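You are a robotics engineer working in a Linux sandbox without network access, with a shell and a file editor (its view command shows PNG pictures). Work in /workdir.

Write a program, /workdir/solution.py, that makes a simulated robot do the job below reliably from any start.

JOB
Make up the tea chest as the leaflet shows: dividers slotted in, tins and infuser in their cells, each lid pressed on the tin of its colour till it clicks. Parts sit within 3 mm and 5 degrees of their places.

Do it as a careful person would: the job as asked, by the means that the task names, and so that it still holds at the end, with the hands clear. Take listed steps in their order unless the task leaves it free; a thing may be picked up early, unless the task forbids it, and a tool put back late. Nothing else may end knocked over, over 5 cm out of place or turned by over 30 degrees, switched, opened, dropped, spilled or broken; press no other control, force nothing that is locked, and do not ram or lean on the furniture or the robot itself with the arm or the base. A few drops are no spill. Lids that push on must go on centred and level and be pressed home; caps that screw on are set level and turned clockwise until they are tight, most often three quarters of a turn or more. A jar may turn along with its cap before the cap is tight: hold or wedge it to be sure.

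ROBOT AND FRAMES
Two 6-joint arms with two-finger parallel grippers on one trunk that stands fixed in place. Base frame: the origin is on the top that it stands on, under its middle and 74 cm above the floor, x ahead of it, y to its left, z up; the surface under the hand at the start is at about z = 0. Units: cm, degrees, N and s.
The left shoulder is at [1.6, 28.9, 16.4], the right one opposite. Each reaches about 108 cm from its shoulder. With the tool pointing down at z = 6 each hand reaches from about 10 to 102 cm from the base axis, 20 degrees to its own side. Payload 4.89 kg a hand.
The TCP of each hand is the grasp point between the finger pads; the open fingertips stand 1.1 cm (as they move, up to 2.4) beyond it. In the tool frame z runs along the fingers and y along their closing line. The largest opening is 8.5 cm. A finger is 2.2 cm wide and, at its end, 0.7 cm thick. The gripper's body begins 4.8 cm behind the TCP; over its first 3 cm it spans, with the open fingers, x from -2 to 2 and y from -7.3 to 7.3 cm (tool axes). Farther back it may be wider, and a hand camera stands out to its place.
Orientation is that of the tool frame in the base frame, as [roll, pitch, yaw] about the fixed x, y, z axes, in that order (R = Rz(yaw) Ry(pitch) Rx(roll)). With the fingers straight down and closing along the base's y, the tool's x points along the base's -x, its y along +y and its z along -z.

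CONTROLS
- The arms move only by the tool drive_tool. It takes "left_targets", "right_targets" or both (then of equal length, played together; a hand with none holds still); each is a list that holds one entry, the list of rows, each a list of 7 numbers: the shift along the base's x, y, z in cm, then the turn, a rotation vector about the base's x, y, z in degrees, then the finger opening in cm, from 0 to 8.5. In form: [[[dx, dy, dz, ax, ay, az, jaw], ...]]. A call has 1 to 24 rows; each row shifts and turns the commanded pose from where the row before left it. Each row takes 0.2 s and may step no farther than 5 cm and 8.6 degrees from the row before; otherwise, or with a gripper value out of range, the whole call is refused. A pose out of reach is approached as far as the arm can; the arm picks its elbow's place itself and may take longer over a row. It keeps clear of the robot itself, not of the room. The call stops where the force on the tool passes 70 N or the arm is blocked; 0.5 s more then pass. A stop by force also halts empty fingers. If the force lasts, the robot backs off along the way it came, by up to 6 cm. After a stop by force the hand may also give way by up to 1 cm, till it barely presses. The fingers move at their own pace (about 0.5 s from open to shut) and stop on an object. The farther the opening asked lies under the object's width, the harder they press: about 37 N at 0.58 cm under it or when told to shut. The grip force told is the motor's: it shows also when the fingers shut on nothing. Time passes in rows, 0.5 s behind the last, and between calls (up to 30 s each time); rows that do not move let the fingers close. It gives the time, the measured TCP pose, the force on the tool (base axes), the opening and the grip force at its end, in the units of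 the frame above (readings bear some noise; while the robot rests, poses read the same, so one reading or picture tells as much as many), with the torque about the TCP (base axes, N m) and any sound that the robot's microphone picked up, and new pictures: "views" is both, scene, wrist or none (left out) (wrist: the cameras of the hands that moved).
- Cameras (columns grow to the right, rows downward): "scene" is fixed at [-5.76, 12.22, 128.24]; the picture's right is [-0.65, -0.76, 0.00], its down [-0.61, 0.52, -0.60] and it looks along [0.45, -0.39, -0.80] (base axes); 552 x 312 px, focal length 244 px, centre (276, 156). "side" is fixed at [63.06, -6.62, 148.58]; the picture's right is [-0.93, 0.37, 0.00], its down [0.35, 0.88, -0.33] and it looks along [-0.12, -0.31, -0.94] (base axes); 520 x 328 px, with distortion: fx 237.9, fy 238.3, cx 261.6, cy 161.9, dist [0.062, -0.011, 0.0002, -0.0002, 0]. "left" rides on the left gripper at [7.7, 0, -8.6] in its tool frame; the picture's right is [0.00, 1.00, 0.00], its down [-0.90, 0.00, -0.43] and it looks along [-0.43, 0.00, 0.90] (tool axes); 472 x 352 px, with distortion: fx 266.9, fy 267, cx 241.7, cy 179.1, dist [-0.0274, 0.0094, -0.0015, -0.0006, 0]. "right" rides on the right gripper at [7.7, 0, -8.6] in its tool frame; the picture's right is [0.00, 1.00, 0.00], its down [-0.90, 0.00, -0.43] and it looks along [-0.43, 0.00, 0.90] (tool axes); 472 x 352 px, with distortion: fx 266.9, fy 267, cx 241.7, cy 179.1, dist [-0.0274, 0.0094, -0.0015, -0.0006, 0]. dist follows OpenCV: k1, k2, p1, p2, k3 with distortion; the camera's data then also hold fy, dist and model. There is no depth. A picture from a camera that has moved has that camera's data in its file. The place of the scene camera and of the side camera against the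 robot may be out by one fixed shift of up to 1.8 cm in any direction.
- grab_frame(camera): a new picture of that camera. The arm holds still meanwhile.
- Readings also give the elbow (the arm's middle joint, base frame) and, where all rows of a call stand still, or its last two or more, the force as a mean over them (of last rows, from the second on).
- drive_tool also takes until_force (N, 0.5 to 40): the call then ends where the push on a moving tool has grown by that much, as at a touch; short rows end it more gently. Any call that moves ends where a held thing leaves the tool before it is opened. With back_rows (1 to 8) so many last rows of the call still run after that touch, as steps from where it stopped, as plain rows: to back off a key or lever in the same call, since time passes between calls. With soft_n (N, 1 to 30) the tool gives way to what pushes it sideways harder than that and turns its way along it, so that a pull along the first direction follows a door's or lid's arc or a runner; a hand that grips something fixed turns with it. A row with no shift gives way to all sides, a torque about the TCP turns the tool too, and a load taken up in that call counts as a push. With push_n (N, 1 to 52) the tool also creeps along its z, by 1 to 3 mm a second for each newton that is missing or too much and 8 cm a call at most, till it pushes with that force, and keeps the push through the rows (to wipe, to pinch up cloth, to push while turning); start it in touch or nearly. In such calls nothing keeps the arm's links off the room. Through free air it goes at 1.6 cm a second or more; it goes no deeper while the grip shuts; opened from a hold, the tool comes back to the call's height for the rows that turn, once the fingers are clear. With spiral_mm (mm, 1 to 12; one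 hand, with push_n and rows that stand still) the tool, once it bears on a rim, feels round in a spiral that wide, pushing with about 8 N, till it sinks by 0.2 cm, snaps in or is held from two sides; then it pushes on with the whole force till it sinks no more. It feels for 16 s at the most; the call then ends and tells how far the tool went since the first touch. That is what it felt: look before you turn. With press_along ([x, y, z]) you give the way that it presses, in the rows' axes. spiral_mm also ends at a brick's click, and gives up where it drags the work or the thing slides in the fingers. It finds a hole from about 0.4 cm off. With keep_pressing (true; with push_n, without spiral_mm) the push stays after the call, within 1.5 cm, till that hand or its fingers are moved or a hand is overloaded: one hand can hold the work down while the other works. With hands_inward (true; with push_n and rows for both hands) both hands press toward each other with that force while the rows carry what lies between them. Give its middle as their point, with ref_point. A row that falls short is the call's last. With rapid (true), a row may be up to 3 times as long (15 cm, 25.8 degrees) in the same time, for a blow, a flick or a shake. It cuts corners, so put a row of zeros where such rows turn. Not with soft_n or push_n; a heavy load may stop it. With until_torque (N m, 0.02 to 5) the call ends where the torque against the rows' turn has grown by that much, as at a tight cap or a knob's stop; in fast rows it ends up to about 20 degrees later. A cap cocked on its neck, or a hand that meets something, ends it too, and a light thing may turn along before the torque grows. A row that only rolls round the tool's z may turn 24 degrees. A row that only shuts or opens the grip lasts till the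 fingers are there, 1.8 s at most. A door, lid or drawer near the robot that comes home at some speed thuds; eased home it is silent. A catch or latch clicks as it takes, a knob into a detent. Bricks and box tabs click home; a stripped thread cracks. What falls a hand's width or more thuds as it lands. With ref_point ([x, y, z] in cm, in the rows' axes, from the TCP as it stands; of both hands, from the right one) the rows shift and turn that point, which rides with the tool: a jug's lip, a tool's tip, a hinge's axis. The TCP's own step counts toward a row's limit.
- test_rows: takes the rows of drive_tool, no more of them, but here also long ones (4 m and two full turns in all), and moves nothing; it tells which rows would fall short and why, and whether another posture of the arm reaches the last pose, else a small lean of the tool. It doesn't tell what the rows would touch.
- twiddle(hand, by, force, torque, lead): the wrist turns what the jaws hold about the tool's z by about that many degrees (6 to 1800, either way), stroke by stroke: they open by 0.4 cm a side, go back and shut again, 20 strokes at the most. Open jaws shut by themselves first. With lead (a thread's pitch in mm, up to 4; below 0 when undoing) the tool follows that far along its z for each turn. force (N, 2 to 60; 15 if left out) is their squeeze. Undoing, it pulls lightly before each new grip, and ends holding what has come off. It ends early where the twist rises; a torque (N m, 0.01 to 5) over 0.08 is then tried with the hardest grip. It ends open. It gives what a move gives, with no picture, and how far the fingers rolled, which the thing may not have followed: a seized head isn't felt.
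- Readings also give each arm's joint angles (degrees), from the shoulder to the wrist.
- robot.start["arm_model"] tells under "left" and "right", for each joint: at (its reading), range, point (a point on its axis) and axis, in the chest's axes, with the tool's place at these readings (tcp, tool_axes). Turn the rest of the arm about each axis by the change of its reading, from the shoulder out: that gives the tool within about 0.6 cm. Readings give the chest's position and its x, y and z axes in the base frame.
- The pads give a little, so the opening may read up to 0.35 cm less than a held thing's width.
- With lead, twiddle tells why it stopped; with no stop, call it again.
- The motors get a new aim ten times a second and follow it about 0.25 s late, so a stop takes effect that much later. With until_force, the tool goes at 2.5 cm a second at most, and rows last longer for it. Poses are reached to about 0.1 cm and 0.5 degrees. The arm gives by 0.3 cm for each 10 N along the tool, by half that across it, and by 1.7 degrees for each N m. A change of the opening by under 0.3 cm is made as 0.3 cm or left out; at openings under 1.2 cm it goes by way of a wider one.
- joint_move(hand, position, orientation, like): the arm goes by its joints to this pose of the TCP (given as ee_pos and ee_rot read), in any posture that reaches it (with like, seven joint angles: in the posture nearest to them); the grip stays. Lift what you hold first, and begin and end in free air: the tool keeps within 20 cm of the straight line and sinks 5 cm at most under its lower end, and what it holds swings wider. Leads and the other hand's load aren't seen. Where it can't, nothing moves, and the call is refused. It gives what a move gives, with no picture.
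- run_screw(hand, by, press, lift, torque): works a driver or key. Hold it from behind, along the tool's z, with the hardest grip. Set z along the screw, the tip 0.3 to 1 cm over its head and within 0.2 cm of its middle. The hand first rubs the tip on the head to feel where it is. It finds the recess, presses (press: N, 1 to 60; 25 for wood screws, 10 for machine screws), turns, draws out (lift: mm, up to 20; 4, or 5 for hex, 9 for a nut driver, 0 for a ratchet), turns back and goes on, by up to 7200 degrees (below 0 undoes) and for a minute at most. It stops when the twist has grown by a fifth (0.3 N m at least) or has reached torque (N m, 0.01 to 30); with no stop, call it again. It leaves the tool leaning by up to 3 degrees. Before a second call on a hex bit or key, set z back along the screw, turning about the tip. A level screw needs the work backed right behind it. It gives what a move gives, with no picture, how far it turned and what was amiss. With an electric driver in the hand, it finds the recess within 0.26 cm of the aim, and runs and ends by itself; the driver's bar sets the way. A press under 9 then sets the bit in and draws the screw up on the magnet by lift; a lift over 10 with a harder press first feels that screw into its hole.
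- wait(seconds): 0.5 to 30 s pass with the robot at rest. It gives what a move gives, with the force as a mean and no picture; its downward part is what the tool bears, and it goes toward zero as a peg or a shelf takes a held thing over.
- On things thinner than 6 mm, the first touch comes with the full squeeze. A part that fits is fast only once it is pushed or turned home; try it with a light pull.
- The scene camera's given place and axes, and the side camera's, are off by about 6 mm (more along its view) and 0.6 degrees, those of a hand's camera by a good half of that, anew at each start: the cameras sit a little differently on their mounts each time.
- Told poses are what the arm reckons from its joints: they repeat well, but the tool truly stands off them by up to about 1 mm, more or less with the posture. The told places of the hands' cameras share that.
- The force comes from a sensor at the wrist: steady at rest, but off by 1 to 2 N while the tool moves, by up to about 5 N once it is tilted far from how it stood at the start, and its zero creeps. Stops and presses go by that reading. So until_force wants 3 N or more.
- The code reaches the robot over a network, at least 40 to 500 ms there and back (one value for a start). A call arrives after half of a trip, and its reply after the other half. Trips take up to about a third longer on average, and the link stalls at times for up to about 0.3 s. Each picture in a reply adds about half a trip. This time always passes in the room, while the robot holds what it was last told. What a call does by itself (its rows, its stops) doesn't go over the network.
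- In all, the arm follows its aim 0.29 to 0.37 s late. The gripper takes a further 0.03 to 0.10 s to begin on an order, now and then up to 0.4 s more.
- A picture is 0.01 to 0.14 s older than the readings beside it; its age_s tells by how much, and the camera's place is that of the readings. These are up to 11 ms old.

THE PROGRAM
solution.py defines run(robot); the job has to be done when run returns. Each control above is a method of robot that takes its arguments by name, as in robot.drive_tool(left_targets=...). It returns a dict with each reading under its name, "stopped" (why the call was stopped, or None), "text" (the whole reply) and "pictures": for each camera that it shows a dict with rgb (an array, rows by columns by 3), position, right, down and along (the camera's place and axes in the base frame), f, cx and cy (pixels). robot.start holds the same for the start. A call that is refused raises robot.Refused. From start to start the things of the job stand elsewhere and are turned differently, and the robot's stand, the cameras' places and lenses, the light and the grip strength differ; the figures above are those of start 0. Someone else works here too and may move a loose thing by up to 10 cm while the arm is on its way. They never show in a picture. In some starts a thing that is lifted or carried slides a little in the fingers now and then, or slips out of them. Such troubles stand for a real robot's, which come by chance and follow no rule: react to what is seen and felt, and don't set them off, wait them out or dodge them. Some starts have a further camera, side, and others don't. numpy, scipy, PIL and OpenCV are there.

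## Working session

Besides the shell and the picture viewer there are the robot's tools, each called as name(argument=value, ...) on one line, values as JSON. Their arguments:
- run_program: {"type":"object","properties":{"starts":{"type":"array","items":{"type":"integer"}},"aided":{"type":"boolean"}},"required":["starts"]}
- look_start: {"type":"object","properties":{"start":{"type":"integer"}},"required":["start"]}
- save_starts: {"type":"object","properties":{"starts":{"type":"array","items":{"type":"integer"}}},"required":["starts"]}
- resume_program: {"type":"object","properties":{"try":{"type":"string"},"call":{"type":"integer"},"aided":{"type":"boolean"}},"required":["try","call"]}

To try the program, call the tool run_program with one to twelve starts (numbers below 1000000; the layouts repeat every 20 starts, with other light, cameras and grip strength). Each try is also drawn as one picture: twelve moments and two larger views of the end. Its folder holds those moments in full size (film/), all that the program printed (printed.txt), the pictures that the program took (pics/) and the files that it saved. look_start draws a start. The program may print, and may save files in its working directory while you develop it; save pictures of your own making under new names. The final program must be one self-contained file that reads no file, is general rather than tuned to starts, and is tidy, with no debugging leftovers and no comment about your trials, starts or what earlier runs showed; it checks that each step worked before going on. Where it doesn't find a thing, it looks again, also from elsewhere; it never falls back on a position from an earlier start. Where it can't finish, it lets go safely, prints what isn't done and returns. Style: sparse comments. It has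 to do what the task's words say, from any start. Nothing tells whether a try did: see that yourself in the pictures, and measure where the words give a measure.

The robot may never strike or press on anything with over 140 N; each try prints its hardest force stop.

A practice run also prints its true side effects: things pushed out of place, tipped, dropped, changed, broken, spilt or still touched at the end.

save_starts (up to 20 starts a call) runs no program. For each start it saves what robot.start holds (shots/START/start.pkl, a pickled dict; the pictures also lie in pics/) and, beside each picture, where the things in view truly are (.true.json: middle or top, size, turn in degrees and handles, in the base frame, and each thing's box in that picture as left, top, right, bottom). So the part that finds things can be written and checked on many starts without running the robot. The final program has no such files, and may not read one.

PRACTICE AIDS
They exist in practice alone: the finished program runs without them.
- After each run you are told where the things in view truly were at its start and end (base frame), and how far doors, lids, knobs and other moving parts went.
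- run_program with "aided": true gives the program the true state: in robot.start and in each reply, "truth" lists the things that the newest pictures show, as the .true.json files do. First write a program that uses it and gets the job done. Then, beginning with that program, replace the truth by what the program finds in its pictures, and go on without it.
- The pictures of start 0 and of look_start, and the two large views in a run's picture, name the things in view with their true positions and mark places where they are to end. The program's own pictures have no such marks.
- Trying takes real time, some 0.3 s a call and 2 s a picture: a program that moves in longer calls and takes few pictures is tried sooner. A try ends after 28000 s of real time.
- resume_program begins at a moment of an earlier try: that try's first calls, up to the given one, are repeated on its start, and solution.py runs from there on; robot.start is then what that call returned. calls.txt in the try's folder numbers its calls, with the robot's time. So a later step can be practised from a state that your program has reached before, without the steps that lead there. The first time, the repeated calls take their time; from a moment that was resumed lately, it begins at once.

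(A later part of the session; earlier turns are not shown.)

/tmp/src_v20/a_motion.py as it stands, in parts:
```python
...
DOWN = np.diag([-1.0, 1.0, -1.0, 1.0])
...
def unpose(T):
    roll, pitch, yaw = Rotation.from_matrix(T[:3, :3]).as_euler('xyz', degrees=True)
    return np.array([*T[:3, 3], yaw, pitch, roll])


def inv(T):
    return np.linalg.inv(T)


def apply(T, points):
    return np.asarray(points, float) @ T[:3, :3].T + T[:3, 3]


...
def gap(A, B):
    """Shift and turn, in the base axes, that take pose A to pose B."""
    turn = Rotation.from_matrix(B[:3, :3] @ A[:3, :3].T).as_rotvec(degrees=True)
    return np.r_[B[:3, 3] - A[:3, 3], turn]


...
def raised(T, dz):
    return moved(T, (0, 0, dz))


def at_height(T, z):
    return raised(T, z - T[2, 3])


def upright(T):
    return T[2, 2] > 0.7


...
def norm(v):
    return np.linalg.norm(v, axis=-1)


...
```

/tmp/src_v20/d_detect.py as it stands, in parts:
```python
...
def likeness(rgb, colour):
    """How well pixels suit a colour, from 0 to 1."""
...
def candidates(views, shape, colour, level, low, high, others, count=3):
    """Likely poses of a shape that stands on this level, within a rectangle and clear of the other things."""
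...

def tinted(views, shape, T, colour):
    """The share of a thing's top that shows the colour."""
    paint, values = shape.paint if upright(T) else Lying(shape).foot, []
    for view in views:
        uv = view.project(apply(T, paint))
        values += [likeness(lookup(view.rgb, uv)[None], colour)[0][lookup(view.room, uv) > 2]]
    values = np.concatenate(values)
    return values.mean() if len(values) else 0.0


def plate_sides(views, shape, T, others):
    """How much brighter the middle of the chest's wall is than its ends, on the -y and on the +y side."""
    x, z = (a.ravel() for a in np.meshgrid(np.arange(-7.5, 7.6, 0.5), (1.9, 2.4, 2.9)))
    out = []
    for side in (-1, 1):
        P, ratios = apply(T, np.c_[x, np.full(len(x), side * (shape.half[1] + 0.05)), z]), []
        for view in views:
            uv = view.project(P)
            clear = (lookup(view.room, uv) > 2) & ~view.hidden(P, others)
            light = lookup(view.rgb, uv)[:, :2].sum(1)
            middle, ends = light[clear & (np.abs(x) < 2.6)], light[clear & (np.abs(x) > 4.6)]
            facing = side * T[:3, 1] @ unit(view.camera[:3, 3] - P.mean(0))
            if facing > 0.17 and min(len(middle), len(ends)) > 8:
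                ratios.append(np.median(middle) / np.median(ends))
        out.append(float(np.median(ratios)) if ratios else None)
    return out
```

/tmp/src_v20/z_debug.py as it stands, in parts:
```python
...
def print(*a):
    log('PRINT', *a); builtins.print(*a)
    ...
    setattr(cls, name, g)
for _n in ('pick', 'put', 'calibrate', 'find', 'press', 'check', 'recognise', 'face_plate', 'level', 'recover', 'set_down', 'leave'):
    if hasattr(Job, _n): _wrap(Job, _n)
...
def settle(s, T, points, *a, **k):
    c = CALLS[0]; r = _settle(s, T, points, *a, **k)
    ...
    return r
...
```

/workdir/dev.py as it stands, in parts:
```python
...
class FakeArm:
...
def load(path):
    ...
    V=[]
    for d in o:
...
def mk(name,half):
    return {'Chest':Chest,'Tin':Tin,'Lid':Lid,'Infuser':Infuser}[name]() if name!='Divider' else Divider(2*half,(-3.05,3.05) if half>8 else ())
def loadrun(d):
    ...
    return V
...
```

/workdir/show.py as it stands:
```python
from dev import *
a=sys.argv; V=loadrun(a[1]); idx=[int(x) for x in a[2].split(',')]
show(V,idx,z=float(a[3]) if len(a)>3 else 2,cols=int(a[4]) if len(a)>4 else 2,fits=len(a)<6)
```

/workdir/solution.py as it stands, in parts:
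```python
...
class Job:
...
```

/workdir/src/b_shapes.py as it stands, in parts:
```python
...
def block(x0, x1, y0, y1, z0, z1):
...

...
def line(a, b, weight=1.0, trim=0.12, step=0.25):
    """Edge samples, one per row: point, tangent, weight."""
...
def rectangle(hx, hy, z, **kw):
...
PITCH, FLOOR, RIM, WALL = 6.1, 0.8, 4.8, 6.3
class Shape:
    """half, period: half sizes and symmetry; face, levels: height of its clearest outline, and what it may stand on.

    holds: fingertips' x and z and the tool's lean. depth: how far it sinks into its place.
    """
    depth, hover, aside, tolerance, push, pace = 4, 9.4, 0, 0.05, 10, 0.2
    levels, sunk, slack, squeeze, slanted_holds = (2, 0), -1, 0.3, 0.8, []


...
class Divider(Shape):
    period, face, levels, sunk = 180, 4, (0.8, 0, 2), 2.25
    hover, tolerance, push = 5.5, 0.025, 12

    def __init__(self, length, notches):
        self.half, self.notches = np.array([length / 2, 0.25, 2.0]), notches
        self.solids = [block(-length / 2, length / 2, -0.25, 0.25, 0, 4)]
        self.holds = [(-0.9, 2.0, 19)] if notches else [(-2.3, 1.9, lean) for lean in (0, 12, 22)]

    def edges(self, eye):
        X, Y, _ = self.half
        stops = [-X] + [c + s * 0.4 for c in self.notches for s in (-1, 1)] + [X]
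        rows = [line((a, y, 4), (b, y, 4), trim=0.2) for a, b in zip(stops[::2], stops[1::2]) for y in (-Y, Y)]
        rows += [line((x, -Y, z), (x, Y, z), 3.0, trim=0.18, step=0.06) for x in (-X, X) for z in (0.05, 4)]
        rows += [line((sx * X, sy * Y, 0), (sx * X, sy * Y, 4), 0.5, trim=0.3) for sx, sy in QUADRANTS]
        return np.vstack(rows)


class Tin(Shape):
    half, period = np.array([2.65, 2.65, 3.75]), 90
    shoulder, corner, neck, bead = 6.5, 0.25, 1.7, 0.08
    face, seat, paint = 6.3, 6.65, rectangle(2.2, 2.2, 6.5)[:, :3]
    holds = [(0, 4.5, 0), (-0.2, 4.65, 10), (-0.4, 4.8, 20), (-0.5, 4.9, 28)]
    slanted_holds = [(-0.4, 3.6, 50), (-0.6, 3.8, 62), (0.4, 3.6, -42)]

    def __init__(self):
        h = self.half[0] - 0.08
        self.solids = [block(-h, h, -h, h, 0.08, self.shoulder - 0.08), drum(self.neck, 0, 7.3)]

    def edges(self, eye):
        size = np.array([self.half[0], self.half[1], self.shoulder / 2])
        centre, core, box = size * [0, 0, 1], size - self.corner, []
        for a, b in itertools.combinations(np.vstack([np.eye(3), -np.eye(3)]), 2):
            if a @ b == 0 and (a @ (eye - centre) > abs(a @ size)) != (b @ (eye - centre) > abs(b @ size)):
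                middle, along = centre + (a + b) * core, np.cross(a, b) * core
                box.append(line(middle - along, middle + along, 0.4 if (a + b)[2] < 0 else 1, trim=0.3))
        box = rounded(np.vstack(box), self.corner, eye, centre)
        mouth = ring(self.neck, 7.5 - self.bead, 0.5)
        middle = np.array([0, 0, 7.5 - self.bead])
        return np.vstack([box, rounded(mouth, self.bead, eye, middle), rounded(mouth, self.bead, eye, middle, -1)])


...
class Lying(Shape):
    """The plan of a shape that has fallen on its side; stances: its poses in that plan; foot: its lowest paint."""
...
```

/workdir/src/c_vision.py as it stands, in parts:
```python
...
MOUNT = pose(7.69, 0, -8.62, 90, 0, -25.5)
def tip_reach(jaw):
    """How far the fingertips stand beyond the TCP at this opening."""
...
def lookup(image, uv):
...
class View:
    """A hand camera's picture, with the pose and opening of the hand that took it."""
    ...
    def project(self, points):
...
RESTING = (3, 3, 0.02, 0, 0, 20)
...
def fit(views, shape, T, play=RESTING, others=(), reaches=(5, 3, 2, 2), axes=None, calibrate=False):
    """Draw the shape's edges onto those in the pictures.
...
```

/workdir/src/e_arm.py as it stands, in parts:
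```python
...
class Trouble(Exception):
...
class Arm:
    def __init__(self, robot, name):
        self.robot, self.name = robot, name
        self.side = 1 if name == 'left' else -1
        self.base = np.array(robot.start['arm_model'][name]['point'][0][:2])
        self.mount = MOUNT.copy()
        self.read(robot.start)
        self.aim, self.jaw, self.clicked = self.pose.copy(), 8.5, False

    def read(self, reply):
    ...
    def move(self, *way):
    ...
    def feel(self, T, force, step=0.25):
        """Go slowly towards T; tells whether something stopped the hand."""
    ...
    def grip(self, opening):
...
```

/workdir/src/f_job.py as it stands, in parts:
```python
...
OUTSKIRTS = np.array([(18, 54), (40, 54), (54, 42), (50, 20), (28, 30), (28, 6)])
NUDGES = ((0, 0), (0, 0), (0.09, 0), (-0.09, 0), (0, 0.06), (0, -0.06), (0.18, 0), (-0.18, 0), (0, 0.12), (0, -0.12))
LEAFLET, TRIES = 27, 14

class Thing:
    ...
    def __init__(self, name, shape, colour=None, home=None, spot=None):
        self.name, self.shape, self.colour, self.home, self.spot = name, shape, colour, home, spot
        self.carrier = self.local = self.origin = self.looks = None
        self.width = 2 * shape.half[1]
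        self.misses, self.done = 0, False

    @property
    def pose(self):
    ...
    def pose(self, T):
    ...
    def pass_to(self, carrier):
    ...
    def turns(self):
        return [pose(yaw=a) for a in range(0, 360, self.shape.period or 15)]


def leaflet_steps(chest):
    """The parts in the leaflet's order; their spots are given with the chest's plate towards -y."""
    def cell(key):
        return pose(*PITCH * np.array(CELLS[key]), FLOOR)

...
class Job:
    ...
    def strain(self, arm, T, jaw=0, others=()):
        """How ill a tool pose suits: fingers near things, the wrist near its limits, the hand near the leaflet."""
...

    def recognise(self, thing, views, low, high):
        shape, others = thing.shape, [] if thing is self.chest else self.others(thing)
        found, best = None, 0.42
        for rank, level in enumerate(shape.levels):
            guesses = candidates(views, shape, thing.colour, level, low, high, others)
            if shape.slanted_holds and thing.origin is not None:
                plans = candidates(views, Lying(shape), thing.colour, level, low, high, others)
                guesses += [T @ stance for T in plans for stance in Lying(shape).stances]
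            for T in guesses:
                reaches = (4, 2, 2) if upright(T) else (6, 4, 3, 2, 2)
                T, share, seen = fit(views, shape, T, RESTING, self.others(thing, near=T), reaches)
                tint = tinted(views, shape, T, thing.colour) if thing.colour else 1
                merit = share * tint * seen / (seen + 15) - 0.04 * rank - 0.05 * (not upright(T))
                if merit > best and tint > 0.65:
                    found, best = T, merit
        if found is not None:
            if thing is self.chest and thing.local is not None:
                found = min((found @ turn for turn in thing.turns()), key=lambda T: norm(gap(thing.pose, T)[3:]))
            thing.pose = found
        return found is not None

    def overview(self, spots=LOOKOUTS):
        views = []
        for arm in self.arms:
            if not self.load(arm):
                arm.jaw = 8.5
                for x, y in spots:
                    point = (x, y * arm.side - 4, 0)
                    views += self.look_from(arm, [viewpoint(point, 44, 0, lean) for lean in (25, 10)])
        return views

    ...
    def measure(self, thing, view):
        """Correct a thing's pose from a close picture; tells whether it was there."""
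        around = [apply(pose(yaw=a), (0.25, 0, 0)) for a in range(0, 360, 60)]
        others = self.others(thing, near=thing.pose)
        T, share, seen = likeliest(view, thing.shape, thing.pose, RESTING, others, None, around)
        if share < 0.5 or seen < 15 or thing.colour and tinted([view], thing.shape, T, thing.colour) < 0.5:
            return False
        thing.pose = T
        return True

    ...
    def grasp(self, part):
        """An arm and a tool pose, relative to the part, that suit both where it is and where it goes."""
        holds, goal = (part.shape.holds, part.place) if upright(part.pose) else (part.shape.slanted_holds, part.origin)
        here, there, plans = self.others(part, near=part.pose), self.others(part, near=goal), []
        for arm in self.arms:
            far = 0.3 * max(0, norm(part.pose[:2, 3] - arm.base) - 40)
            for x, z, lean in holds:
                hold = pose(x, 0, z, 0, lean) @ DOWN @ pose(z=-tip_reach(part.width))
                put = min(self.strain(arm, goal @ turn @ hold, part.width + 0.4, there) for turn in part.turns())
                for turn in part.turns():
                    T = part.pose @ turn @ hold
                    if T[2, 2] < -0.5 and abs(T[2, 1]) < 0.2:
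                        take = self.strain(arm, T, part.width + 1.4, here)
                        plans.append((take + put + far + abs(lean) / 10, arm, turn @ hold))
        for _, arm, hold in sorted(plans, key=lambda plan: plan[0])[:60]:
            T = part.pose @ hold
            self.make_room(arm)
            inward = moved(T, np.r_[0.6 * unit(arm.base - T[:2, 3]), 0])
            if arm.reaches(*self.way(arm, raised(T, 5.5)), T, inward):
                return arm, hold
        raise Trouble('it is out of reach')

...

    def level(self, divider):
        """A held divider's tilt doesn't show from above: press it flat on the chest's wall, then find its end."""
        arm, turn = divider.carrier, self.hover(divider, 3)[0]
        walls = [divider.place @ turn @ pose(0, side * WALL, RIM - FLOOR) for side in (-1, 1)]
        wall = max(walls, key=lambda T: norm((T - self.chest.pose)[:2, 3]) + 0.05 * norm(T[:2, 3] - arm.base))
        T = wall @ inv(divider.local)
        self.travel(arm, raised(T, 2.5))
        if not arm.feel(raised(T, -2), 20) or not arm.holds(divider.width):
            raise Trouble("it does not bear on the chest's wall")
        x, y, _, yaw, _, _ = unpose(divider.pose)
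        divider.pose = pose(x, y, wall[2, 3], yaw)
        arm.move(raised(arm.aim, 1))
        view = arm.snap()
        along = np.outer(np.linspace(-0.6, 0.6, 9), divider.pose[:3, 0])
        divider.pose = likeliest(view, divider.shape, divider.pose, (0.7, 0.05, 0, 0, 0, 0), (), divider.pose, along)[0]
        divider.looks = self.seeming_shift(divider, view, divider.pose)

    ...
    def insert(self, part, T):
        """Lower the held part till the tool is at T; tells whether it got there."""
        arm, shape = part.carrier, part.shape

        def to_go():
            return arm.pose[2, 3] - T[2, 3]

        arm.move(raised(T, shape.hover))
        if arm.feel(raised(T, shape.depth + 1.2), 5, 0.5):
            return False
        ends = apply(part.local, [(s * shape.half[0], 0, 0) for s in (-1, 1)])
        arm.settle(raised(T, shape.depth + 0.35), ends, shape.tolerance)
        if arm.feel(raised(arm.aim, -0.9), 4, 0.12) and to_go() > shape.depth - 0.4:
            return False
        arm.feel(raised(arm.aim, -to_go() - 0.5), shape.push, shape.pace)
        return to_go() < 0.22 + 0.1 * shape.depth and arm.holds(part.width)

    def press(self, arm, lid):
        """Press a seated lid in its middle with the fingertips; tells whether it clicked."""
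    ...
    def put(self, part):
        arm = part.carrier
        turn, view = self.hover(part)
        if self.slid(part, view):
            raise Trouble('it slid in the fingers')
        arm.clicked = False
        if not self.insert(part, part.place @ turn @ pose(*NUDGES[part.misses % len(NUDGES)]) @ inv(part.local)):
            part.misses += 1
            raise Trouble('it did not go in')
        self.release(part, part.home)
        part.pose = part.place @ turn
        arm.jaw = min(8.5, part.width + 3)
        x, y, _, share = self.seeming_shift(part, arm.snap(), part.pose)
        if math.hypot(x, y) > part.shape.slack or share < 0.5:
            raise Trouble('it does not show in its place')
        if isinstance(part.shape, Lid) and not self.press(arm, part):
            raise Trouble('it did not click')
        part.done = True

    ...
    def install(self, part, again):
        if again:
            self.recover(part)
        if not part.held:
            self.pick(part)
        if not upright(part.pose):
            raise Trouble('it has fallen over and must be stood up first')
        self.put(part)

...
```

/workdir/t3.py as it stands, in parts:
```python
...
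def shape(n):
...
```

```bash
cd /workdir; python - <<'E'
import pickle
am=pickle.load(open('shots/14/start.pkl','rb'))['arm_model']; print(am['right']['range'], am['right']['at'])
def sub(p,a,b):
    s=open(p).read(); assert s.count(a)==1,(p,a); open(p,'w').write(s.replace(a,b))
# shapes
sub('src/b_shapes.py','''        self.holds = [(-0.9, 2.0, 19)] if notches else [(-2.3, 1.9, lean) for lean in (0, 12, 22)]
''','''        self.holds = [(-0.9, 2.0, 19)] if notches else [(-2.3, 1.9, lean) for lean in (0, 12, 22)]
        self.pale = line((-length / 2, 0, 4), (length / 2, 0, 4), trim=0.6)[:, :3]
        self.dark, self.contrast = np.vstack([self.pale + (0, y, 0) for y in (-0.8, 0.8)]), 0.7
''')
sub('src/b_shapes.py','''class Tin(Shape):
''','''class Flat(Shape):
    """A divider that lies on its face, its top edge towards +y; standing: the divider's own frame in this one."""
    period, face, levels, contrast = 180, 0.5, (0, 2, RIM), 1.15
    standing = pose(0, -2, 0.25, roll=-90)

    def __init__(self, divider):
        X = divider.half[0]
        self.half, self.solids = np.array([X, 2, 0.25]), [block(-X, X, -2, 2, 0, 0.5)]
        self.holds = [(X - 1.5, 0.08, 0), (X - 1.5, 0.3, 12)]
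        notches = [(x, 1) for x in divider.notches] or [(0, -1)]
        self.dark = np.array([(x, side * y, 0.4) for x, side in notches for y in (0.4, 0.8, 1.2, 1.6)])
        self.pale = np.vstack([self.dark + (x, 0, 0) for x in (-1, 1)])

    def edges(self, eye):
        return rectangle(*self.half[:2], self.face)


class Tin(Shape):
''')
sub('src/d_detect.py','''def plate_sides(''','''def contrast(views, shape, T):
    """How much brighter a wooden part is than what lies beside it or shows through its notches."""
    means = []
    for points in (shape.pale, shape.dark):
        spots = [(view, view.project(apply(T, points))) for view in views]
        light = np.concatenate([lookup(view.rgb, uv)[lookup(view.room, uv) > 2].mean(1) for view, uv in spots])
        means.append(light.mean() if len(light) else math.nan)
    return means[0] / means[1]


def plate_sides(''')
E
cat > t29.py <<'E'
from dev import *
import json,os
# contrast of standing dividers (first six views) and of the empty slots (later overviews)
for d in sorted(glob.glob('runs/03[14]_*'))+sorted(glob.glob('runs/023_*')):
    V=loadrun(d[5:]); w=next(v.world for v in V if all(x[1] is not None for x in v.world))
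    out=[]
    for k,(n,T,c) in enumerate(w[1:4]):
        sh=mk('Divider',9.2 if k==0 else 6.2)
        near=[v for v in V if any(f[0]=='Divider' and norm(f[3][:3,3]-T[:3,3])<.3 for f in v.fits) and v.jaw>2 and v.jaw<4]
        out.append([round(float(contrast(vs,sh,T)),2) for vs in (V[:6],V[3:5],near[:1]) if vs])
    print(d,out)
E
python t29.py
```

```text
[[-170.0, 170.0], [-95.0, 112.0], [0.0, 0.0], [2.0, 164.0], [-66.0, 273.0], [-170.0, 170.0], [-175.0, 175.0]] [-8.87, -8.8, 0.0, 109.7, 100.89, 90.0, -8.85]
runs/031_start17 [[1.46, 1.77, 2.1], [1.62, 2.03, 1.84], [1.66, 2.09, 1.61]]
runs/031_start18 [[1.71, 1.8, 2.26], [2.09, 2.31, 1.8], [2.33, 2.52, 1.76]]
runs/031_start19 [[1.75, 1.88, 2.04], [2.0, 2.22, 1.64], [1.86, 1.96, 1.75]]
runs/031_start23 [[1.36, 1.16, 2.25], [1.77, 1.54, 1.71], [1.47, 1.31, 1.67]]
runs/031_start24 [[1.24, 2.23, 2.12], [1.63, 2.65, 1.78], [1.43, 2.6, 1.73]]
runs/031_start25 [[0.82, 0.69, 2.31], [0.85, 0.63, 1.9], [0.78, 0.62, 1.84]]
runs/031_start29 [[1.67, 1.74, 2.06], [1.95, 1.92, 1.77], [1.9, 1.96, 1.65]]
runs/031_start35 [[1.91, 1.95, 1.91], [1.79, 1.86, 1.67], [1.59, 1.55, 1.68]]
runs/034_start50 [[1.36, 1.73, 2.0], [1.43, 2.29, 1.87], [1.46, 2.05, 1.7]]
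runs/023_start11 [[1.73, 1.61, 2.02], [2.09, 2.01, 1.62], [2.07, 1.93, 1.67]]
runs/023_start12 [[1.98, 1.78, 2.17], [2.15, 2.05, 1.61], [2.35, 2.28, 1.62]]
runs/023_start13 [[1.29, 1.4, 2.18], [1.58, 1.87, 1.8], [1.59, 1.75, 1.69]]
runs/023_start14 [[1.09, 1.06, 2.18], [1.81, 2.05, 2.02], [1.34, 1.34, 1.89]]
runs/023_start16 [[1.89, 1.94, 2.29], [1.94, 1.84, 1.83], [2.11, 2.29, 1.72]]
runs/023_start2 [[1.55, 1.23, 2.05], [2.07, 1.78, 1.75], [1.68, 1.46, 1.6]]
```

```bash
cd /workdir; cat >> dev.py <<'E'
def loadpics(d,names,jaw=8.4):
    import json
    V=[]
    for n in names:
        f=glob.glob(f'/workdir/runs/{d}/pics/{n:03d}_*.json')[0]; j=json.load(open(f)); j['rgb']=cv2.imread(f[:-4]+'png')[:,:,::-1].copy()
        C=np.eye(4); C[:3,:3]=np.array([j['right'],j['down'],j['along']]).T; C[:3,3]=j['position']
        v=View(FakeArm('x'),j,C@inv(MOUNT),jaw); v.raw=j['rgb']; v.n=len(V); V.append(v)
    return V
E
cat > t30.py <<'E'
from dev import *
D=mk('Divider',9.2); F=Flat(D)
for names,jaw in (((142,146,149,154,157,160),8.4),((164,167),8.4),((170,),3),((201,204),8.4)):
    V=loadpics('033_start54',names,jaw); print(names)
    for sh in (D,F):
        for level in sh.levels:
            for T in candidates(V,sh,None,level,(20,-55),(56,-10),[]):
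                T,share,seen=fit(V,sh,T,RESTING,(),(4,2,2))
                if share>.4: print('  ',type(sh).__name__,unpose(T).round(2),'share %.2f seen %.0f'%(share,seen),'contrast %.2f %.2f'%(contrast(V,sh,T),contrast(V,sh,T@pose(yaw=180))))
E
python t30.py 2>&1 | head -60
```

```text
(142, 146, 149, 154, 157, 160)
   Divider [ 42.39 -43.08   0.8   70.07   0.     0.  ] share 0.75 seen 272 contrast 0.64 0.64
   Divider [ 42.95 -41.55   0.8   70.08   0.     0.  ] share 0.72 seen 276 contrast 0.66 0.66
   Divider [ 39.14 -38.93   0.8   69.91   0.     0.  ] share 0.53 seen 438 contrast 1.28 1.28
   Divider [ 42.49 -43.67   0.    70.07   0.     0.  ] share 0.76 seen 281 contrast 0.66 0.66
   Divider [ 43.06 -42.08   0.    70.08   0.     0.  ] share 0.76 seen 281 contrast 0.68 0.68
   Divider [ 34.5  -14.68  -0.03   7.88   0.     0.  ] share 0.44 seen 722 contrast 1.04 1.04
   Divider [ 42.23 -42.25   2.    69.98   0.     0.  ] share 0.73 seen 268 contrast 0.62 0.62
   Divider [ 41.39 -44.55   2.    69.99   0.     0.  ] share 0.63 seen 282 contrast 0.60 0.60
   Divider [ 55.64 -19.08   2.   104.82   0.     0.  ] share 0.49 seen 242 contrast 1.06 1.06
   Flat [ 36.06 -19.35   0.01   1.28   0.     0.  ] share 0.58 seen 680 contrast 1.06 1.54
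   Flat [ 42.26 -42.78  -0.    70.23   0.     0.  ] share 0.55 seen 441 contrast 0.97 1.01
   Flat [ 40.92 -44.59   0.    70.79   0.     0.  ] share 0.45 seen 430 contrast 1.00 0.98
   Flat [ 41.22 -41.91   2.    70.14   0.     0.  ] share 0.64 seen 451 contrast 1.02 0.98
   Flat [ 40.37 -44.27   2.    70.25   0.     0.  ] share 0.65 seen 408 contrast 1.02 1.00
   Flat [ 44.73 -44.04   2.    70.3    0.     0.  ] share 0.70 seen 300 contrast 0.94 0.98
   Flat [ 40.09 -42.33   4.8   70.06   0.     0.  ] share 0.59 seen 389 contrast 1.00 1.01
   Flat [ 41.02 -39.76   4.8   70.15   0.     0.  ] share 0.57 seen 416 contrast 1.07 1.08
   Flat [ 39.06 -45.17   4.8   69.9    0.     0.  ] share 0.59 seen 362 contrast 1.03 1.00
(164, 167)
   Divider [ 43.26 -43.86   0.8   72.64   0.     0.  ] share 0.44 seen 296 contrast 0.73 0.73
   Divider [ 33.74 -14.88   0.8    7.94   0.     0.  ] share 0.52 seen 154 contrast 1.74 1.74
   Divider [ 46.38 -45.25   0.8   70.13   0.     0.  ] share 0.41 seen 296 contrast 0.75 0.75
   Divider [ 43.31 -43.6   -0.    72.27   0.     0.  ] share 0.52 seen 295 contrast 0.57 0.57
   Divider [ 46.45 -44.9    0.    70.07   0.     0.  ] share 0.40 seen 295 contrast 0.66 0.66
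   Divider [ 33.61 -14.85  -0.     7.97   0.     0.  ] share 0.50 seen 151 contrast 0.63 0.63
   Divider [ 34.37 -15.61   2.     7.93   0.     0.  ] share 0.51 seen 158 contrast 1.75 1.75
   Divider [ 36.89 -18.39   2.     7.84   0.     0.  ] share 0.59 seen 156 contrast 1.10 1.10
   Divider [ 34.6  -18.71   2.     7.85   0.     0.  ] share 0.53 seen 157 contrast 1.12 1.12
   Flat [ 35.87 -19.32   0.01   1.48   0.     0.  ] share 0.92 seen 273 contrast 1.00 2.13
   Flat [ 44.8  -45.02  -0.    69.98   0.     0.  ] share 0.71 seen 356 contrast 1.00 0.99
   Flat [ 45.75 -42.43  -0.    69.95   0.     0.  ] share 0.68 seen 356 contrast 1.00 0.99
   Flat [ 44.9  -44.16   1.99  70.23   0.     0.  ] share 0.54 seen 356 contrast 0.98 1.02
   Flat [ 45.46 -42.6    1.99  70.29   0.     0.  ] share 0.54 seen 356 contrast 0.97 0.98
   Flat [ 35.78 -20.38   2.     1.4    0.     0.  ] share 0.45 seen 268 contrast 1.00 1.04
   Flat [ 36.88 -17.05   4.8    7.99   0.     0.  ] share 0.59 seen 178 contrast 0.99 0.97
   Flat [ 34.63 -17.37   4.8    7.98   0.     0.  ] share 0.57 seen 178 contrast 0.99 1.01
(170,)
   Divider [ 42.96 -43.98   0.8   70.19   0.     0.  ] share 0.93 seen 123 contrast 0.07 0.07
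   Divider [ 43.83 -41.57   0.8   70.2    0.     0.  ] share 0.78 seen 149 contrast 0.17 0.17
   Divider [ 42.21 -46.07   0.8   70.19   0.     0.  ] share 0.84 seen 105 contrast 0.07 0.07
   Divider [ 43.55 -42.32  -0.    70.2    0.     0.  ] share 0.83 seen 150 contrast 0.10 0.10
   Divider [ 42.83 -44.34   0.    70.19   0.     0.  ] share 0.87 seen 125 contrast 0.07 0.07
   Divider [ 44.23 -40.43   0.    70.21   0.     0.  ] share 0.68 seen 150 contrast 0.23 0.23
   Divider [ 42.86 -44.27   2.    70.23   0.     0.  ] share 0.83 seen 113 contrast 0.07 0.07
   Divider [ 44.14 -40.72   2.    70.17   0.     0.  ] share 0.69 seen 141 contrast 0.25 0.25
   Divider [ 41.91 -46.9    2.    70.14   0.     0.  ] share 0.77 seen 93 contrast 0.07 0.07
   Flat [ 45.75 -42.94  -0.    70.21   0.     0.  ] share 0.59 seen 140 contrast 0.99 0.98
   Flat [ 46.42 -41.07  -0.    70.23   0.     0.  ] share 0.49 seen 147 contrast 1.06 0.98
   Flat [ 45.07 -44.84  -0.    70.22   0.     0.  ] share 0.61 seen 134 contrast 0.95 0.95
   Flat [ 44.77 -44.     2.    70.19   0.     0.  ] share 0.72 seen 135 contrast 0.97 0.94
   Flat [ 41.52 -42.83   2.    70.22   0.     0.  ] share 0.66 seen 136 contrast 1.09 0.98
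   Flat [ 45.57 -41.79   2.    70.2    0.     0.  ] share 0.63 seen 144 contrast 0.98 0.95
   Flat [ 41.3  -42.01   4.8   70.21   0.     0.  ] share 0.64 seen 126 contrast 1.07 1.03
   Flat [ 45.07 -43.35   4.8   70.19   0.     0.  ] share 0.57 seen 121 contrast 1.04 1.01
   Flat [ 40.11 -45.32   4.8   70.19   0.     0.  ] share 0.66 seen 98 contrast 1.62 1.09
(201, 204)
   Divider [ 43.26 -43.85   0.8   72.68   0.     0.  ] share 0.44 seen 296 contrast 0.72 0.72
   Divider [ 33.78 -14.89   0.8    7.96   0.     0.  ] share 0.52 seen 154 contrast 1.72 1.72
   Divider [ 46.35 -45.29   0.8   70.12   0.     0.  ] share 0.41 seen 296 contrast 0.78 0.78
```

```bash
cd /workdir; sed -i 's/means.append(light.mean() if len(light) else math.nan)/means.append(np.median(light) if len(light) else math.nan)/' src/d_detect.py; python t30.py 2>&1 | grep -E "^\(|Divider \[ 4[1-6]|Flat \[ 3[56]" | head -36; python t29.py | grep -E "25|14|23 "; python show.py 031_start25 3,4 2 2 nofit
```

```text
(142, 146, 149, 154, 157, 160)
   Divider [ 42.39 -43.08   0.8   70.07   0.     0.  ] share 0.75 seen 272 contrast 0.44 0.44
   Divider [ 42.95 -41.55   0.8   70.08   0.     0.  ] share 0.72 seen 276 contrast 0.44 0.44
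   Divider [ 42.49 -43.67   0.    70.07   0.     0.  ] share 0.76 seen 281 contrast 0.45 0.45
   Divider [ 43.06 -42.08   0.    70.08   0.     0.  ] share 0.76 seen 281 contrast 0.46 0.46
   Divider [ 42.23 -42.25   2.    69.98   0.     0.  ] share 0.73 seen 268 contrast 0.45 0.45
   Divider [ 41.39 -44.55   2.    69.99   0.     0.  ] share 0.63 seen 282 contrast 0.45 0.45
   Flat [ 36.06 -19.35   0.01   1.28   0.     0.  ] share 0.58 seen 680 contrast 1.04 1.66
(164, 167)
   Divider [ 43.26 -43.86   0.8   72.64   0.     0.  ] share 0.44 seen 296 contrast 0.78 0.78
   Divider [ 46.38 -45.25   0.8   70.13   0.     0.  ] share 0.41 seen 296 contrast 0.68 0.68
   Divider [ 43.31 -43.6   -0.    72.27   0.     0.  ] share 0.52 seen 295 contrast 0.54 0.54
   Divider [ 46.45 -44.9    0.    70.07   0.     0.  ] share 0.40 seen 295 contrast 0.66 0.66
   Flat [ 35.87 -19.32   0.01   1.48   0.     0.  ] share 0.92 seen 273 contrast 1.00 2.08
   Flat [ 35.78 -20.38   2.     1.4    0.     0.  ] share 0.45 seen 268 contrast 1.00 1.00
   Flat [ 36.88 -17.05   4.8    7.99   0.     0.  ] share 0.59 seen 178 contrast 0.96 0.97
(170,)
   Divider [ 42.96 -43.98   0.8   70.19   0.     0.  ] share 0.93 seen 123 contrast 0.03 0.03
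   Divider [ 43.83 -41.57   0.8   70.2    0.     0.  ] share 0.78 seen 149 contrast 0.03 0.03
   Divider [ 42.21 -46.07   0.8   70.19   0.     0.  ] share 0.84 seen 105 contrast 0.03 0.03
   Divider [ 43.55 -42.32  -0.    70.2    0.     0.  ] share 0.83 seen 150 contrast 0.03 0.03
   Divider [ 42.83 -44.34   0.    70.19   0.     0.  ] share 0.87 seen 125 contrast 0.03 0.03
   Divider [ 44.23 -40.43   0.    70.21   0.     0.  ] share 0.68 seen 150 contrast 0.03 0.03
   Divider [ 42.86 -44.27   2.    70.23   0.     0.  ] share 0.83 seen 113 contrast 0.03 0.03
   Divider [ 44.14 -40.72   2.    70.17   0.     0.  ] share 0.69 seen 141 contrast 0.03 0.03
   Divider [ 41.91 -46.9    2.    70.14   0.     0.  ] share 0.77 seen 93 contrast 0.03 0.03
(201, 204)
   Divider [ 43.26 -43.85   0.8   72.68   0.     0.  ] share 0.44 seen 296 contrast 0.77 0.77
   Divider [ 46.35 -45.29   0.8   70.12   0.     0.  ] share 0.41 seen 296 contrast 0.70 0.70
   Divider [ 43.3  -43.6   -0.    72.25   0.     0.  ] share 0.52 seen 295 contrast 0.53 0.53
   Flat [ 35.92 -19.32   0.     1.42   0.     0.  ] share 0.92 seen 272 contrast 1.00 2.01
   Flat [ 35.79 -20.37   2.     1.28   0.     0.  ] share 0.44 seen 268 contrast 1.00 1.03
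   Flat [ 36.86 -17.07   4.8    8.02   0.     0.  ] share 0.61 seen 178 contrast 1.02 0.99
runs/031_start23 [[1.24, 1.23, 1.85], [1.61, 1.55, 1.41], [1.25, 1.24, 1.45]]
runs/031_start25 [[0.76, 0.68, 2.14], [0.81, 0.55, 1.56], [0.73, 0.55, 1.61]]
runs/023_start14 [[1.2, 1.23, 2.39], [1.76, 2.0, 1.8], [1.36, 1.36, 1.65]]
```

View /workdir/v/a.png

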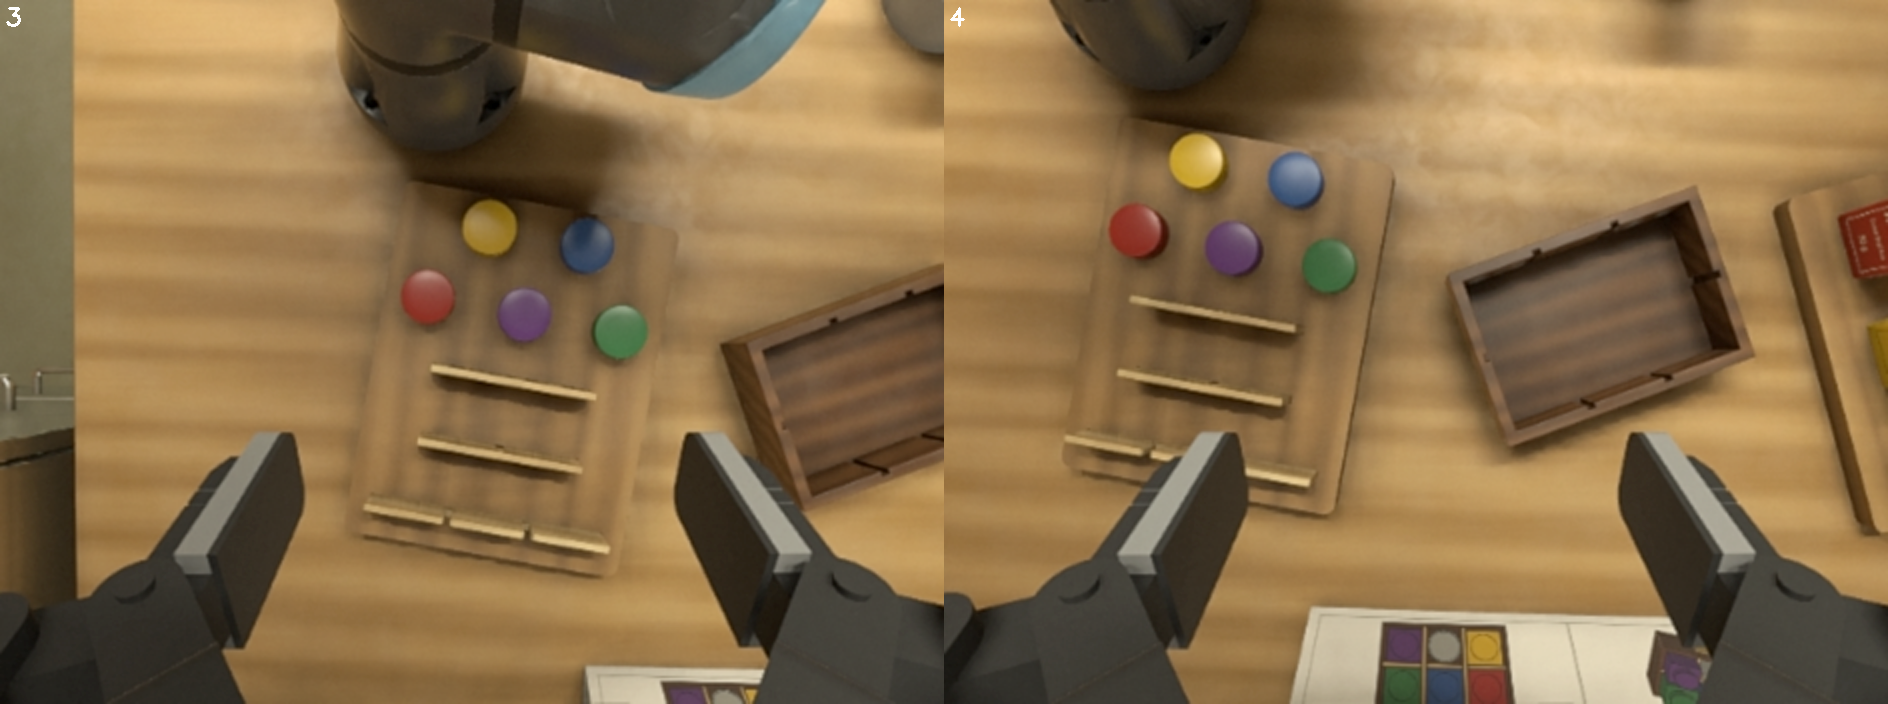

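```bash
cd /workdir; python - <<'E'
s=open('t29.py').read()
s=s.replace("    out=[]\n","    out=[]\n    M={v.arm.name:v.arm.mount for v in V}\n    for v in V[:6]: v.arm.mount=M[v.arm.name]\n")
open('t29.py','w').write(s)
E
python t29.py
```

```text
runs/031_start17 [[1.77, 1.76, 1.68], [2.34, 2.35, 1.53], [2.0, 2.09, 1.37]]
runs/031_start18 [[1.92, 2.08, 1.85], [2.11, 2.18, 1.53], [2.52, 2.54, 1.52]]
runs/031_start19 [[1.98, 1.92, 1.69], [2.11, 2.15, 1.52], [2.12, 2.22, 1.64]]
runs/031_start23 [[1.75, 1.64, 1.85], [2.29, 2.29, 1.41], [1.93, 1.97, 1.45]]
runs/031_start24 [[1.96, 2.07, 1.9], [2.81, 2.49, 1.46], [2.25, 2.2, 1.4]]
runs/031_start25 [[1.74, 1.69, 2.14], [2.09, 2.28, 1.56], [1.98, 2.0, 1.61]]
runs/031_start29 [[1.81, 2.02, 1.82], [2.29, 2.37, 1.48], [2.06, 2.83, 1.43]]
runs/031_start35 [[2.16, 2.16, 1.48], [1.97, 2.16, 1.38], [2.45, 2.01, 1.43]]
runs/034_start50 [[1.72, 1.82, 1.77], [2.34, 2.29, 1.57], [2.06, 2.04, 1.55]]
runs/023_start11 [[1.9, 1.78, 1.64], [1.99, 1.88, 1.42], [1.93, 1.89, 1.54]]
runs/023_start12 [[1.94, 1.83, 1.86], [1.98, 1.91, 1.34], [2.01, 2.13, 1.38]]
runs/023_start13 [[1.67, 1.7, 2.04], [2.21, 2.68, 1.49], [1.84, 2.07, 1.53]]
runs/023_start14 [[1.64, 1.61, 2.39], [2.06, 2.16, 1.8], [1.92, 1.78, 1.65]]
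runs/023_start16 [[1.83, 1.87, 2.02], [2.12, 2.45, 1.53], [1.94, 2.05, 1.48]]
runs/023_start2 [[2.0, 1.87, 1.55], [2.61, 2.4, 1.5], [2.25, 2.1, 1.3]]
```

```bash
cd /workdir; python - <<'E'
def sub(p,a,b):
    s=open(p).read(); assert s.count(a)==1,(p,a); open(p,'w').write(s.replace(a,b))
B,D,F='src/b_shapes.py','src/d_detect.py','src/f_job.py'
sub(B,'''    period, face, levels, sunk = 180, 4, (0.8, 0, 2), 2.25
''','''    period, face, levels, sunk, contrast = 180, 4, (0.8, 0, 2), 2.25, 0.9
''')
sub(B,'''        self.dark, self.contrast = np.vstack([self.pale + (0, y, 0) for y in (-0.8, 0.8)]), 0.7
''','''        self.dark = np.vstack([self.pale + (0, y, 0) for y in (-0.8, 0.8)])
''')
sub(B,"(0, 2, RIM), 1.15","(0, 2, RIM), 1.25")
s=open(D).read()
i=s.index('def tinted('); j=s.index('def plate_sides(')
s=s[:i]+'''def colours(views, points):
    spots = [(view, view.project(points)) for view in views]
    return np.vstack([lookup(view.rgb, uv)[lookup(view.room, uv) > 2] for view, uv in spots])


def tinted(views, shape, T, colour):
    """The share of a thing's top that shows its colour; a divider must be paler than its sides or its notches."""
    if colour:
        paint = colours(views, apply(T, shape.paint if upright(T) else Lying(shape).foot))
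        return len(paint) and likeness(paint[None], colour).mean()
    if shape.contrast:
        pale, dark = (colours(views, apply(T, points)).mean(1) for points in (shape.pale, shape.dark))
        return len(pale) and len(dark) and np.median(pale) > shape.contrast * np.median(dark)
    return 1


'''+s[j:]
open(D,'w').write(s)
sub(B,"    levels, sunk, slack, squeeze, slanted_holds = (2, 0), -1, 0.3, 0.8, []\n","    levels, sunk, contrast, slack, squeeze, slanted_holds = (2, 0), -1, None, 0.3, 0.8, []\n")

sub(F,'''NUDGES = ((0, 0), (0, 0), (0.09, 0), (-0.09, 0), (0, 0.06), (0, -0.06), (0.18, 0), (-0.18, 0), (0, 0.12), (0, -0.12))
''','')
sub(F,'''        self.width = 2 * shape.half[1]
        self.misses, self.done = 0, False
''','''        self.forms = [shape, Flat(shape)] if isinstance(shape, Divider) else [shape]
        self.misses, self.done = 0, False

    @property
    def width(self):
        return 2 * self.shape.half[1]
''')
sub(F,'''        return [pose(yaw=a) for a in range(0, 360, self.shape.period or 15)]
''','''        return [pose(yaw=a) for a in range(0, 360, self.shape.period or 15)]

    def nudges(self):
        """Shifts at which to try it in its place: none, then four round about, others after each miss."""
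        r, angles = 0.06 + 0.03 * (self.misses % 4), np.radians(np.array([0, 180, 90, 270]) + 45 * self.misses)
        return [pose()] + [pose(r * math.cos(a), 0.75 * r * math.sin(a)) for a in angles]
''')
s=open(F).read()
i=s.index('    def recognise('); j=s.index('    def overview(')
s=s[:i]+'''    def guesses(self, thing, views, low, high):
        """Shapes and poses that a thing may have, each with a handicap; once handled, it may have fallen."""
        others, handled = [] if thing is self.chest else self.others(thing), thing.origin is not None
        for shape in thing.forms if handled else thing.forms[:1]:
            for rank, level in enumerate(shape.levels):
                search = thing.colour, level, low, high, others if level < RIM else []
                for T in candidates(views, shape, *search):
                    for turn in thing.turns() if isinstance(shape, Flat) else [pose()]:
                        yield shape, T @ turn, 0.04 * rank
                if shape.slanted_holds and handled:
                    for T, stance in itertools.product(candidates(views, Lying(shape), *search), Lying(shape).stances):
                        yield shape, T @ stance, 0.04 * rank + 0.05

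    def recognise(self, thing, views, low, high):
        found, best = None, 0.42
        for shape, T, handicap in self.guesses(thing, views, low, high):
            reaches = (4, 2, 2) if upright(T) else (6, 4, 3, 2, 2)
            T, share, seen = fit(views, shape, T, RESTING, self.others(thing, near=T), reaches)
            tint = tinted(views, shape, T, thing.colour)
            merit = share * tint * seen / (seen + 15) - handicap
            if merit > best and tint > 0.65:
                found, form, best = T, shape, merit
        if found is not None:
            if thing is self.chest and thing.local is not None:
                found = min((found @ turn for turn in thing.turns()), key=lambda T: norm(gap(thing.pose, T)[3:]))
            thing.pose, thing.shape = found, form
        return found is not None

'''+s[j:]
open(F,'w').write(s)
sub(F,"or thing.colour and tinted([view], thing.shape, T, thing.colour) < 0.5","or tinted([view], thing.shape, T, thing.colour) < 0.5")
sub(F,'''        here, there, plans = self.others(part, near=part.pose), self.others(part, near=goal), []
''','''        if isinstance(part.shape, Flat):
            goal = part.pose
        here, there, plans = self.others(part, near=part.pose), self.others(part, near=goal), []
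''')
sub(F,'''    def level(self, divider):
''','''    def meeting(self, part, taker):
        """Tool poses for the hand that holds a flat divider by its edges and for the hand that is to take it."""
        giver, divider, plans = part.carrier, part.forms[0], []
        x, z, lean = divider.holds[0]
        holds = [turn @ pose(x, 0, z, 0, lean) @ DOWN @ pose(z=-tip_reach(0.5)) for turn in part.turns()]
        giving = inv(part.local @ Flat.standing)
        taking = max(holds, key=lambda hold: abs(apply(hold, (0, 0, -6))[0] - giving[0, 3]))
        for yaw, x in itertools.product(range(0, 360, 20), (36, 42)):
            T = pose(x, 0, LEAFLET + 2, yaw, 0, -35)
            plans.append((T @ giving, T @ taking))
        plans.sort(key=lambda plan: self.strain(giver, plan[0]) + self.strain(taker, plan[1]))
        for give, take in plans:
            if give[1, 2] * giver.side < -0.45 and giver.reaches(give) and taker.reaches(take @ pose(z=-7), take):
                return give, take
        raise Trouble('the hands cannot meet')

    def hand_over(self, part):
        giver, taker = sorted(self.arms, key=lambda arm: arm is not part.carrier)
        giver.move(at_height(giver.aim, LEAFLET + 4))
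        give, take = self.meeting(part, taker)
        giver.move(give)
        taker.jaw = 3
        taker.move(take @ pose(z=-7))
        if not taker.feel(take, 8, 0.5):
            taker.grip(0)
        if not taker.holds(0.5):
            taker.grip(3)
            taker.move(taker.aim @ pose(z=-7))
            raise Trouble('the other hand did not get hold of it')
        part.pass_to(taker)
        part.shape, part.local = part.forms[0], part.local @ Flat.standing
        giver.grip(5.5)
        giver.move(giver.aim @ pose(z=-7))
        self.level(part)

    def level(self, divider):
''')
s=open(F).read()
i=s.index('        ends = apply(part.local'); j=s.index('        arm.feel(raised(arm.aim, -to_go()')
s=s[:i]+'''        ends = apply(part.local, [(s * shape.half[0], 0, 0) for s in (-1, 1)])
        for nudge in part.nudges():
            arm.settle(raised(T @ part.local @ nudge @ inv(part.local), shape.depth + 0.35), ends, shape.tolerance)
            if not arm.feel(raised(arm.aim, -0.9), 4, 0.12) or to_go() < shape.depth - 0.4:
                break
        else:
            return False
'''+s[j:]
open(F,'w').write(s)
sub(F,"part.place @ turn @ pose(*NUDGES[part.misses % len(NUDGES)]) @ inv(part.local)","part.place @ turn @ inv(part.local)")
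sub(F,'''        if not upright(part.pose):
            raise Trouble('it has fallen''','''        if isinstance(part.shape, Flat):
            self.hand_over(part)
        if not upright(part.pose):
            raise Trouble('it has fallen''')
sub('src/z_debug.py',"'set_down', 'leave')","'set_down', 'leave', 'hand_over')")
sub('dev.py',"if name!='Divider' else Divider(2*half,(-3.05,3.05) if half>8 else ())","if name not in ('Divider','Flat') else {'Divider':lambda d:d,'Flat':Flat}[name](Divider(2*half,(-3.05,3.05) if half>8 else ()))")
E
./build.sh; sed -n 128,141p runs/033_start54/calls.txt; cat t12.py | head -30; python t12.py | tail -8
```

```text
1311 solution.py
128 316.1 s drive_tool
129 317.6 s drive_tool
130 348.0 s test_rows
131 352.4 s drive_tool
132 353.9 s drive_tool
133 354.3 s test_rows
134 357.1 s drive_tool
135 358.5 s drive_tool
136 359.9 s test_rows
137 365.3 s drive_tool
138 366.7 s drive_tool
139 368.9 s drive_tool
140 372.1 s drive_tool
141 373.9 s drive_tool
from dev import *
import time
def job():
    j=Job.__new__(Job); j.chest=Thing('chest',Chest()); j.parts=leaflet_steps(j.chest); j.things=[j.chest]+j.parts; return j
for d in sys.argv[1:]:
    V=loadrun(d); k=next(v.n for v in V if all(p is not None for n,p,c in v.world))
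    mounts={v.arm.name:v.arm.mount for v in V[k:]}
    vs=V[:6]
    for v in vs: v.arm.mount=mounts.get(v.arm.name,v.arm.mount); v.mask_fingers()
    j=job(); j.chest.pose=V[k].world[0][1]; o=[]
    for part in sorted(j.parts, key=lambda part: -part.shape.half.prod()):
        ok=j.recognise(part,vs,*BENCH)
        e=min(norm(gap(p,part.pose)[:3]) for n,p,c in V[k].world if n==part.name) if ok else -1
        o.append(f'{e:.2f}')
    print(d,*o)
```

```bash
cd /workdir; python t12.py 031_start25 031_start18 023_start14 034_start50; cat > rb2.py <<'E'
"""rb2.py START 'python statements' : solution.py for a resumed try, with a fresh Job."""
import sys,pickle,glob
st,body=int(sys.argv[1])%20,sys.argv[2]
am=pickle.load(open(f'shots/{st}/start.pkl','rb'))['arm_model']
am={k:{'point':[list(map(float,am[k]['point'][0]))]} for k in ('left','right')}
src=''.join(open(f).read() for f in sorted(glob.glob('src/[a-z]_*.py')))
src+=f'''
def _run(robot):
    robot.start = dict(robot.start, arm_model={am})
    job = Job(robot)
    left, right = job.arms
'''+''.join('    '+l+'\n' for l in body.split('\n'))
open('solution.py','w').write(src)
E
sed -n 141,160p runs/033_start54/calls.txt | tr '\n' ';'; python rb2.py 54 "job.parts[0].origin = pose(43,-43,.8)
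for arm in job.arms: arm.move(at_height(arm.aim, 30), pose(36, 50 * arm.side, 33) @ DOWN)
persist('survey', lambda again: job.survey(), 4)
for part in job.parts[:2]: persist(part.name, lambda again: job.install(part, again), 3)"
```

```text
031_start25 0.00 0.00 0.00 0.00 0.00 0.00 0.00 0.00 0.00 0.00 0.00 0.00 0.00 0.00
031_start18 0.00 0.00 0.00 0.00 0.00 0.00 0.00 0.00 0.00 0.00 0.00 0.00 0.00 0.00
023_start14 0.00 0.00 0.00 0.00 0.00 0.02 0.00 0.00 0.00 0.00 0.00 0.00 0.00 0.00
034_start50 0.00 0.00 0.00 0.00 0.00 0.00 0.00 0.00 0.00 0.00 0.00 0.00 0.00 0.00
141 373.9 s drive_tool;142 376.1 s drive_tool;143 381.9 s drive_tool;144 382.1 s test_rows;145 385.5 s drive_tool;146 386.9 s drive_tool;147 387.3 s test_rows;148 390.5 s drive_tool;149 391.9 s drive_tool;150 392.3 s test_rows;151 395.5 s drive_tool;152 396.8 s drive_tool;153 402.6 s drive_tool;154 402.9 s test_rows;155 405.7 s drive_tool;156 407.0 s drive_tool;157 407.5 s test_rows;158 410.6 s drive_tool;159 412.0 s drive_tool;160 412.4 s test_rows;
```

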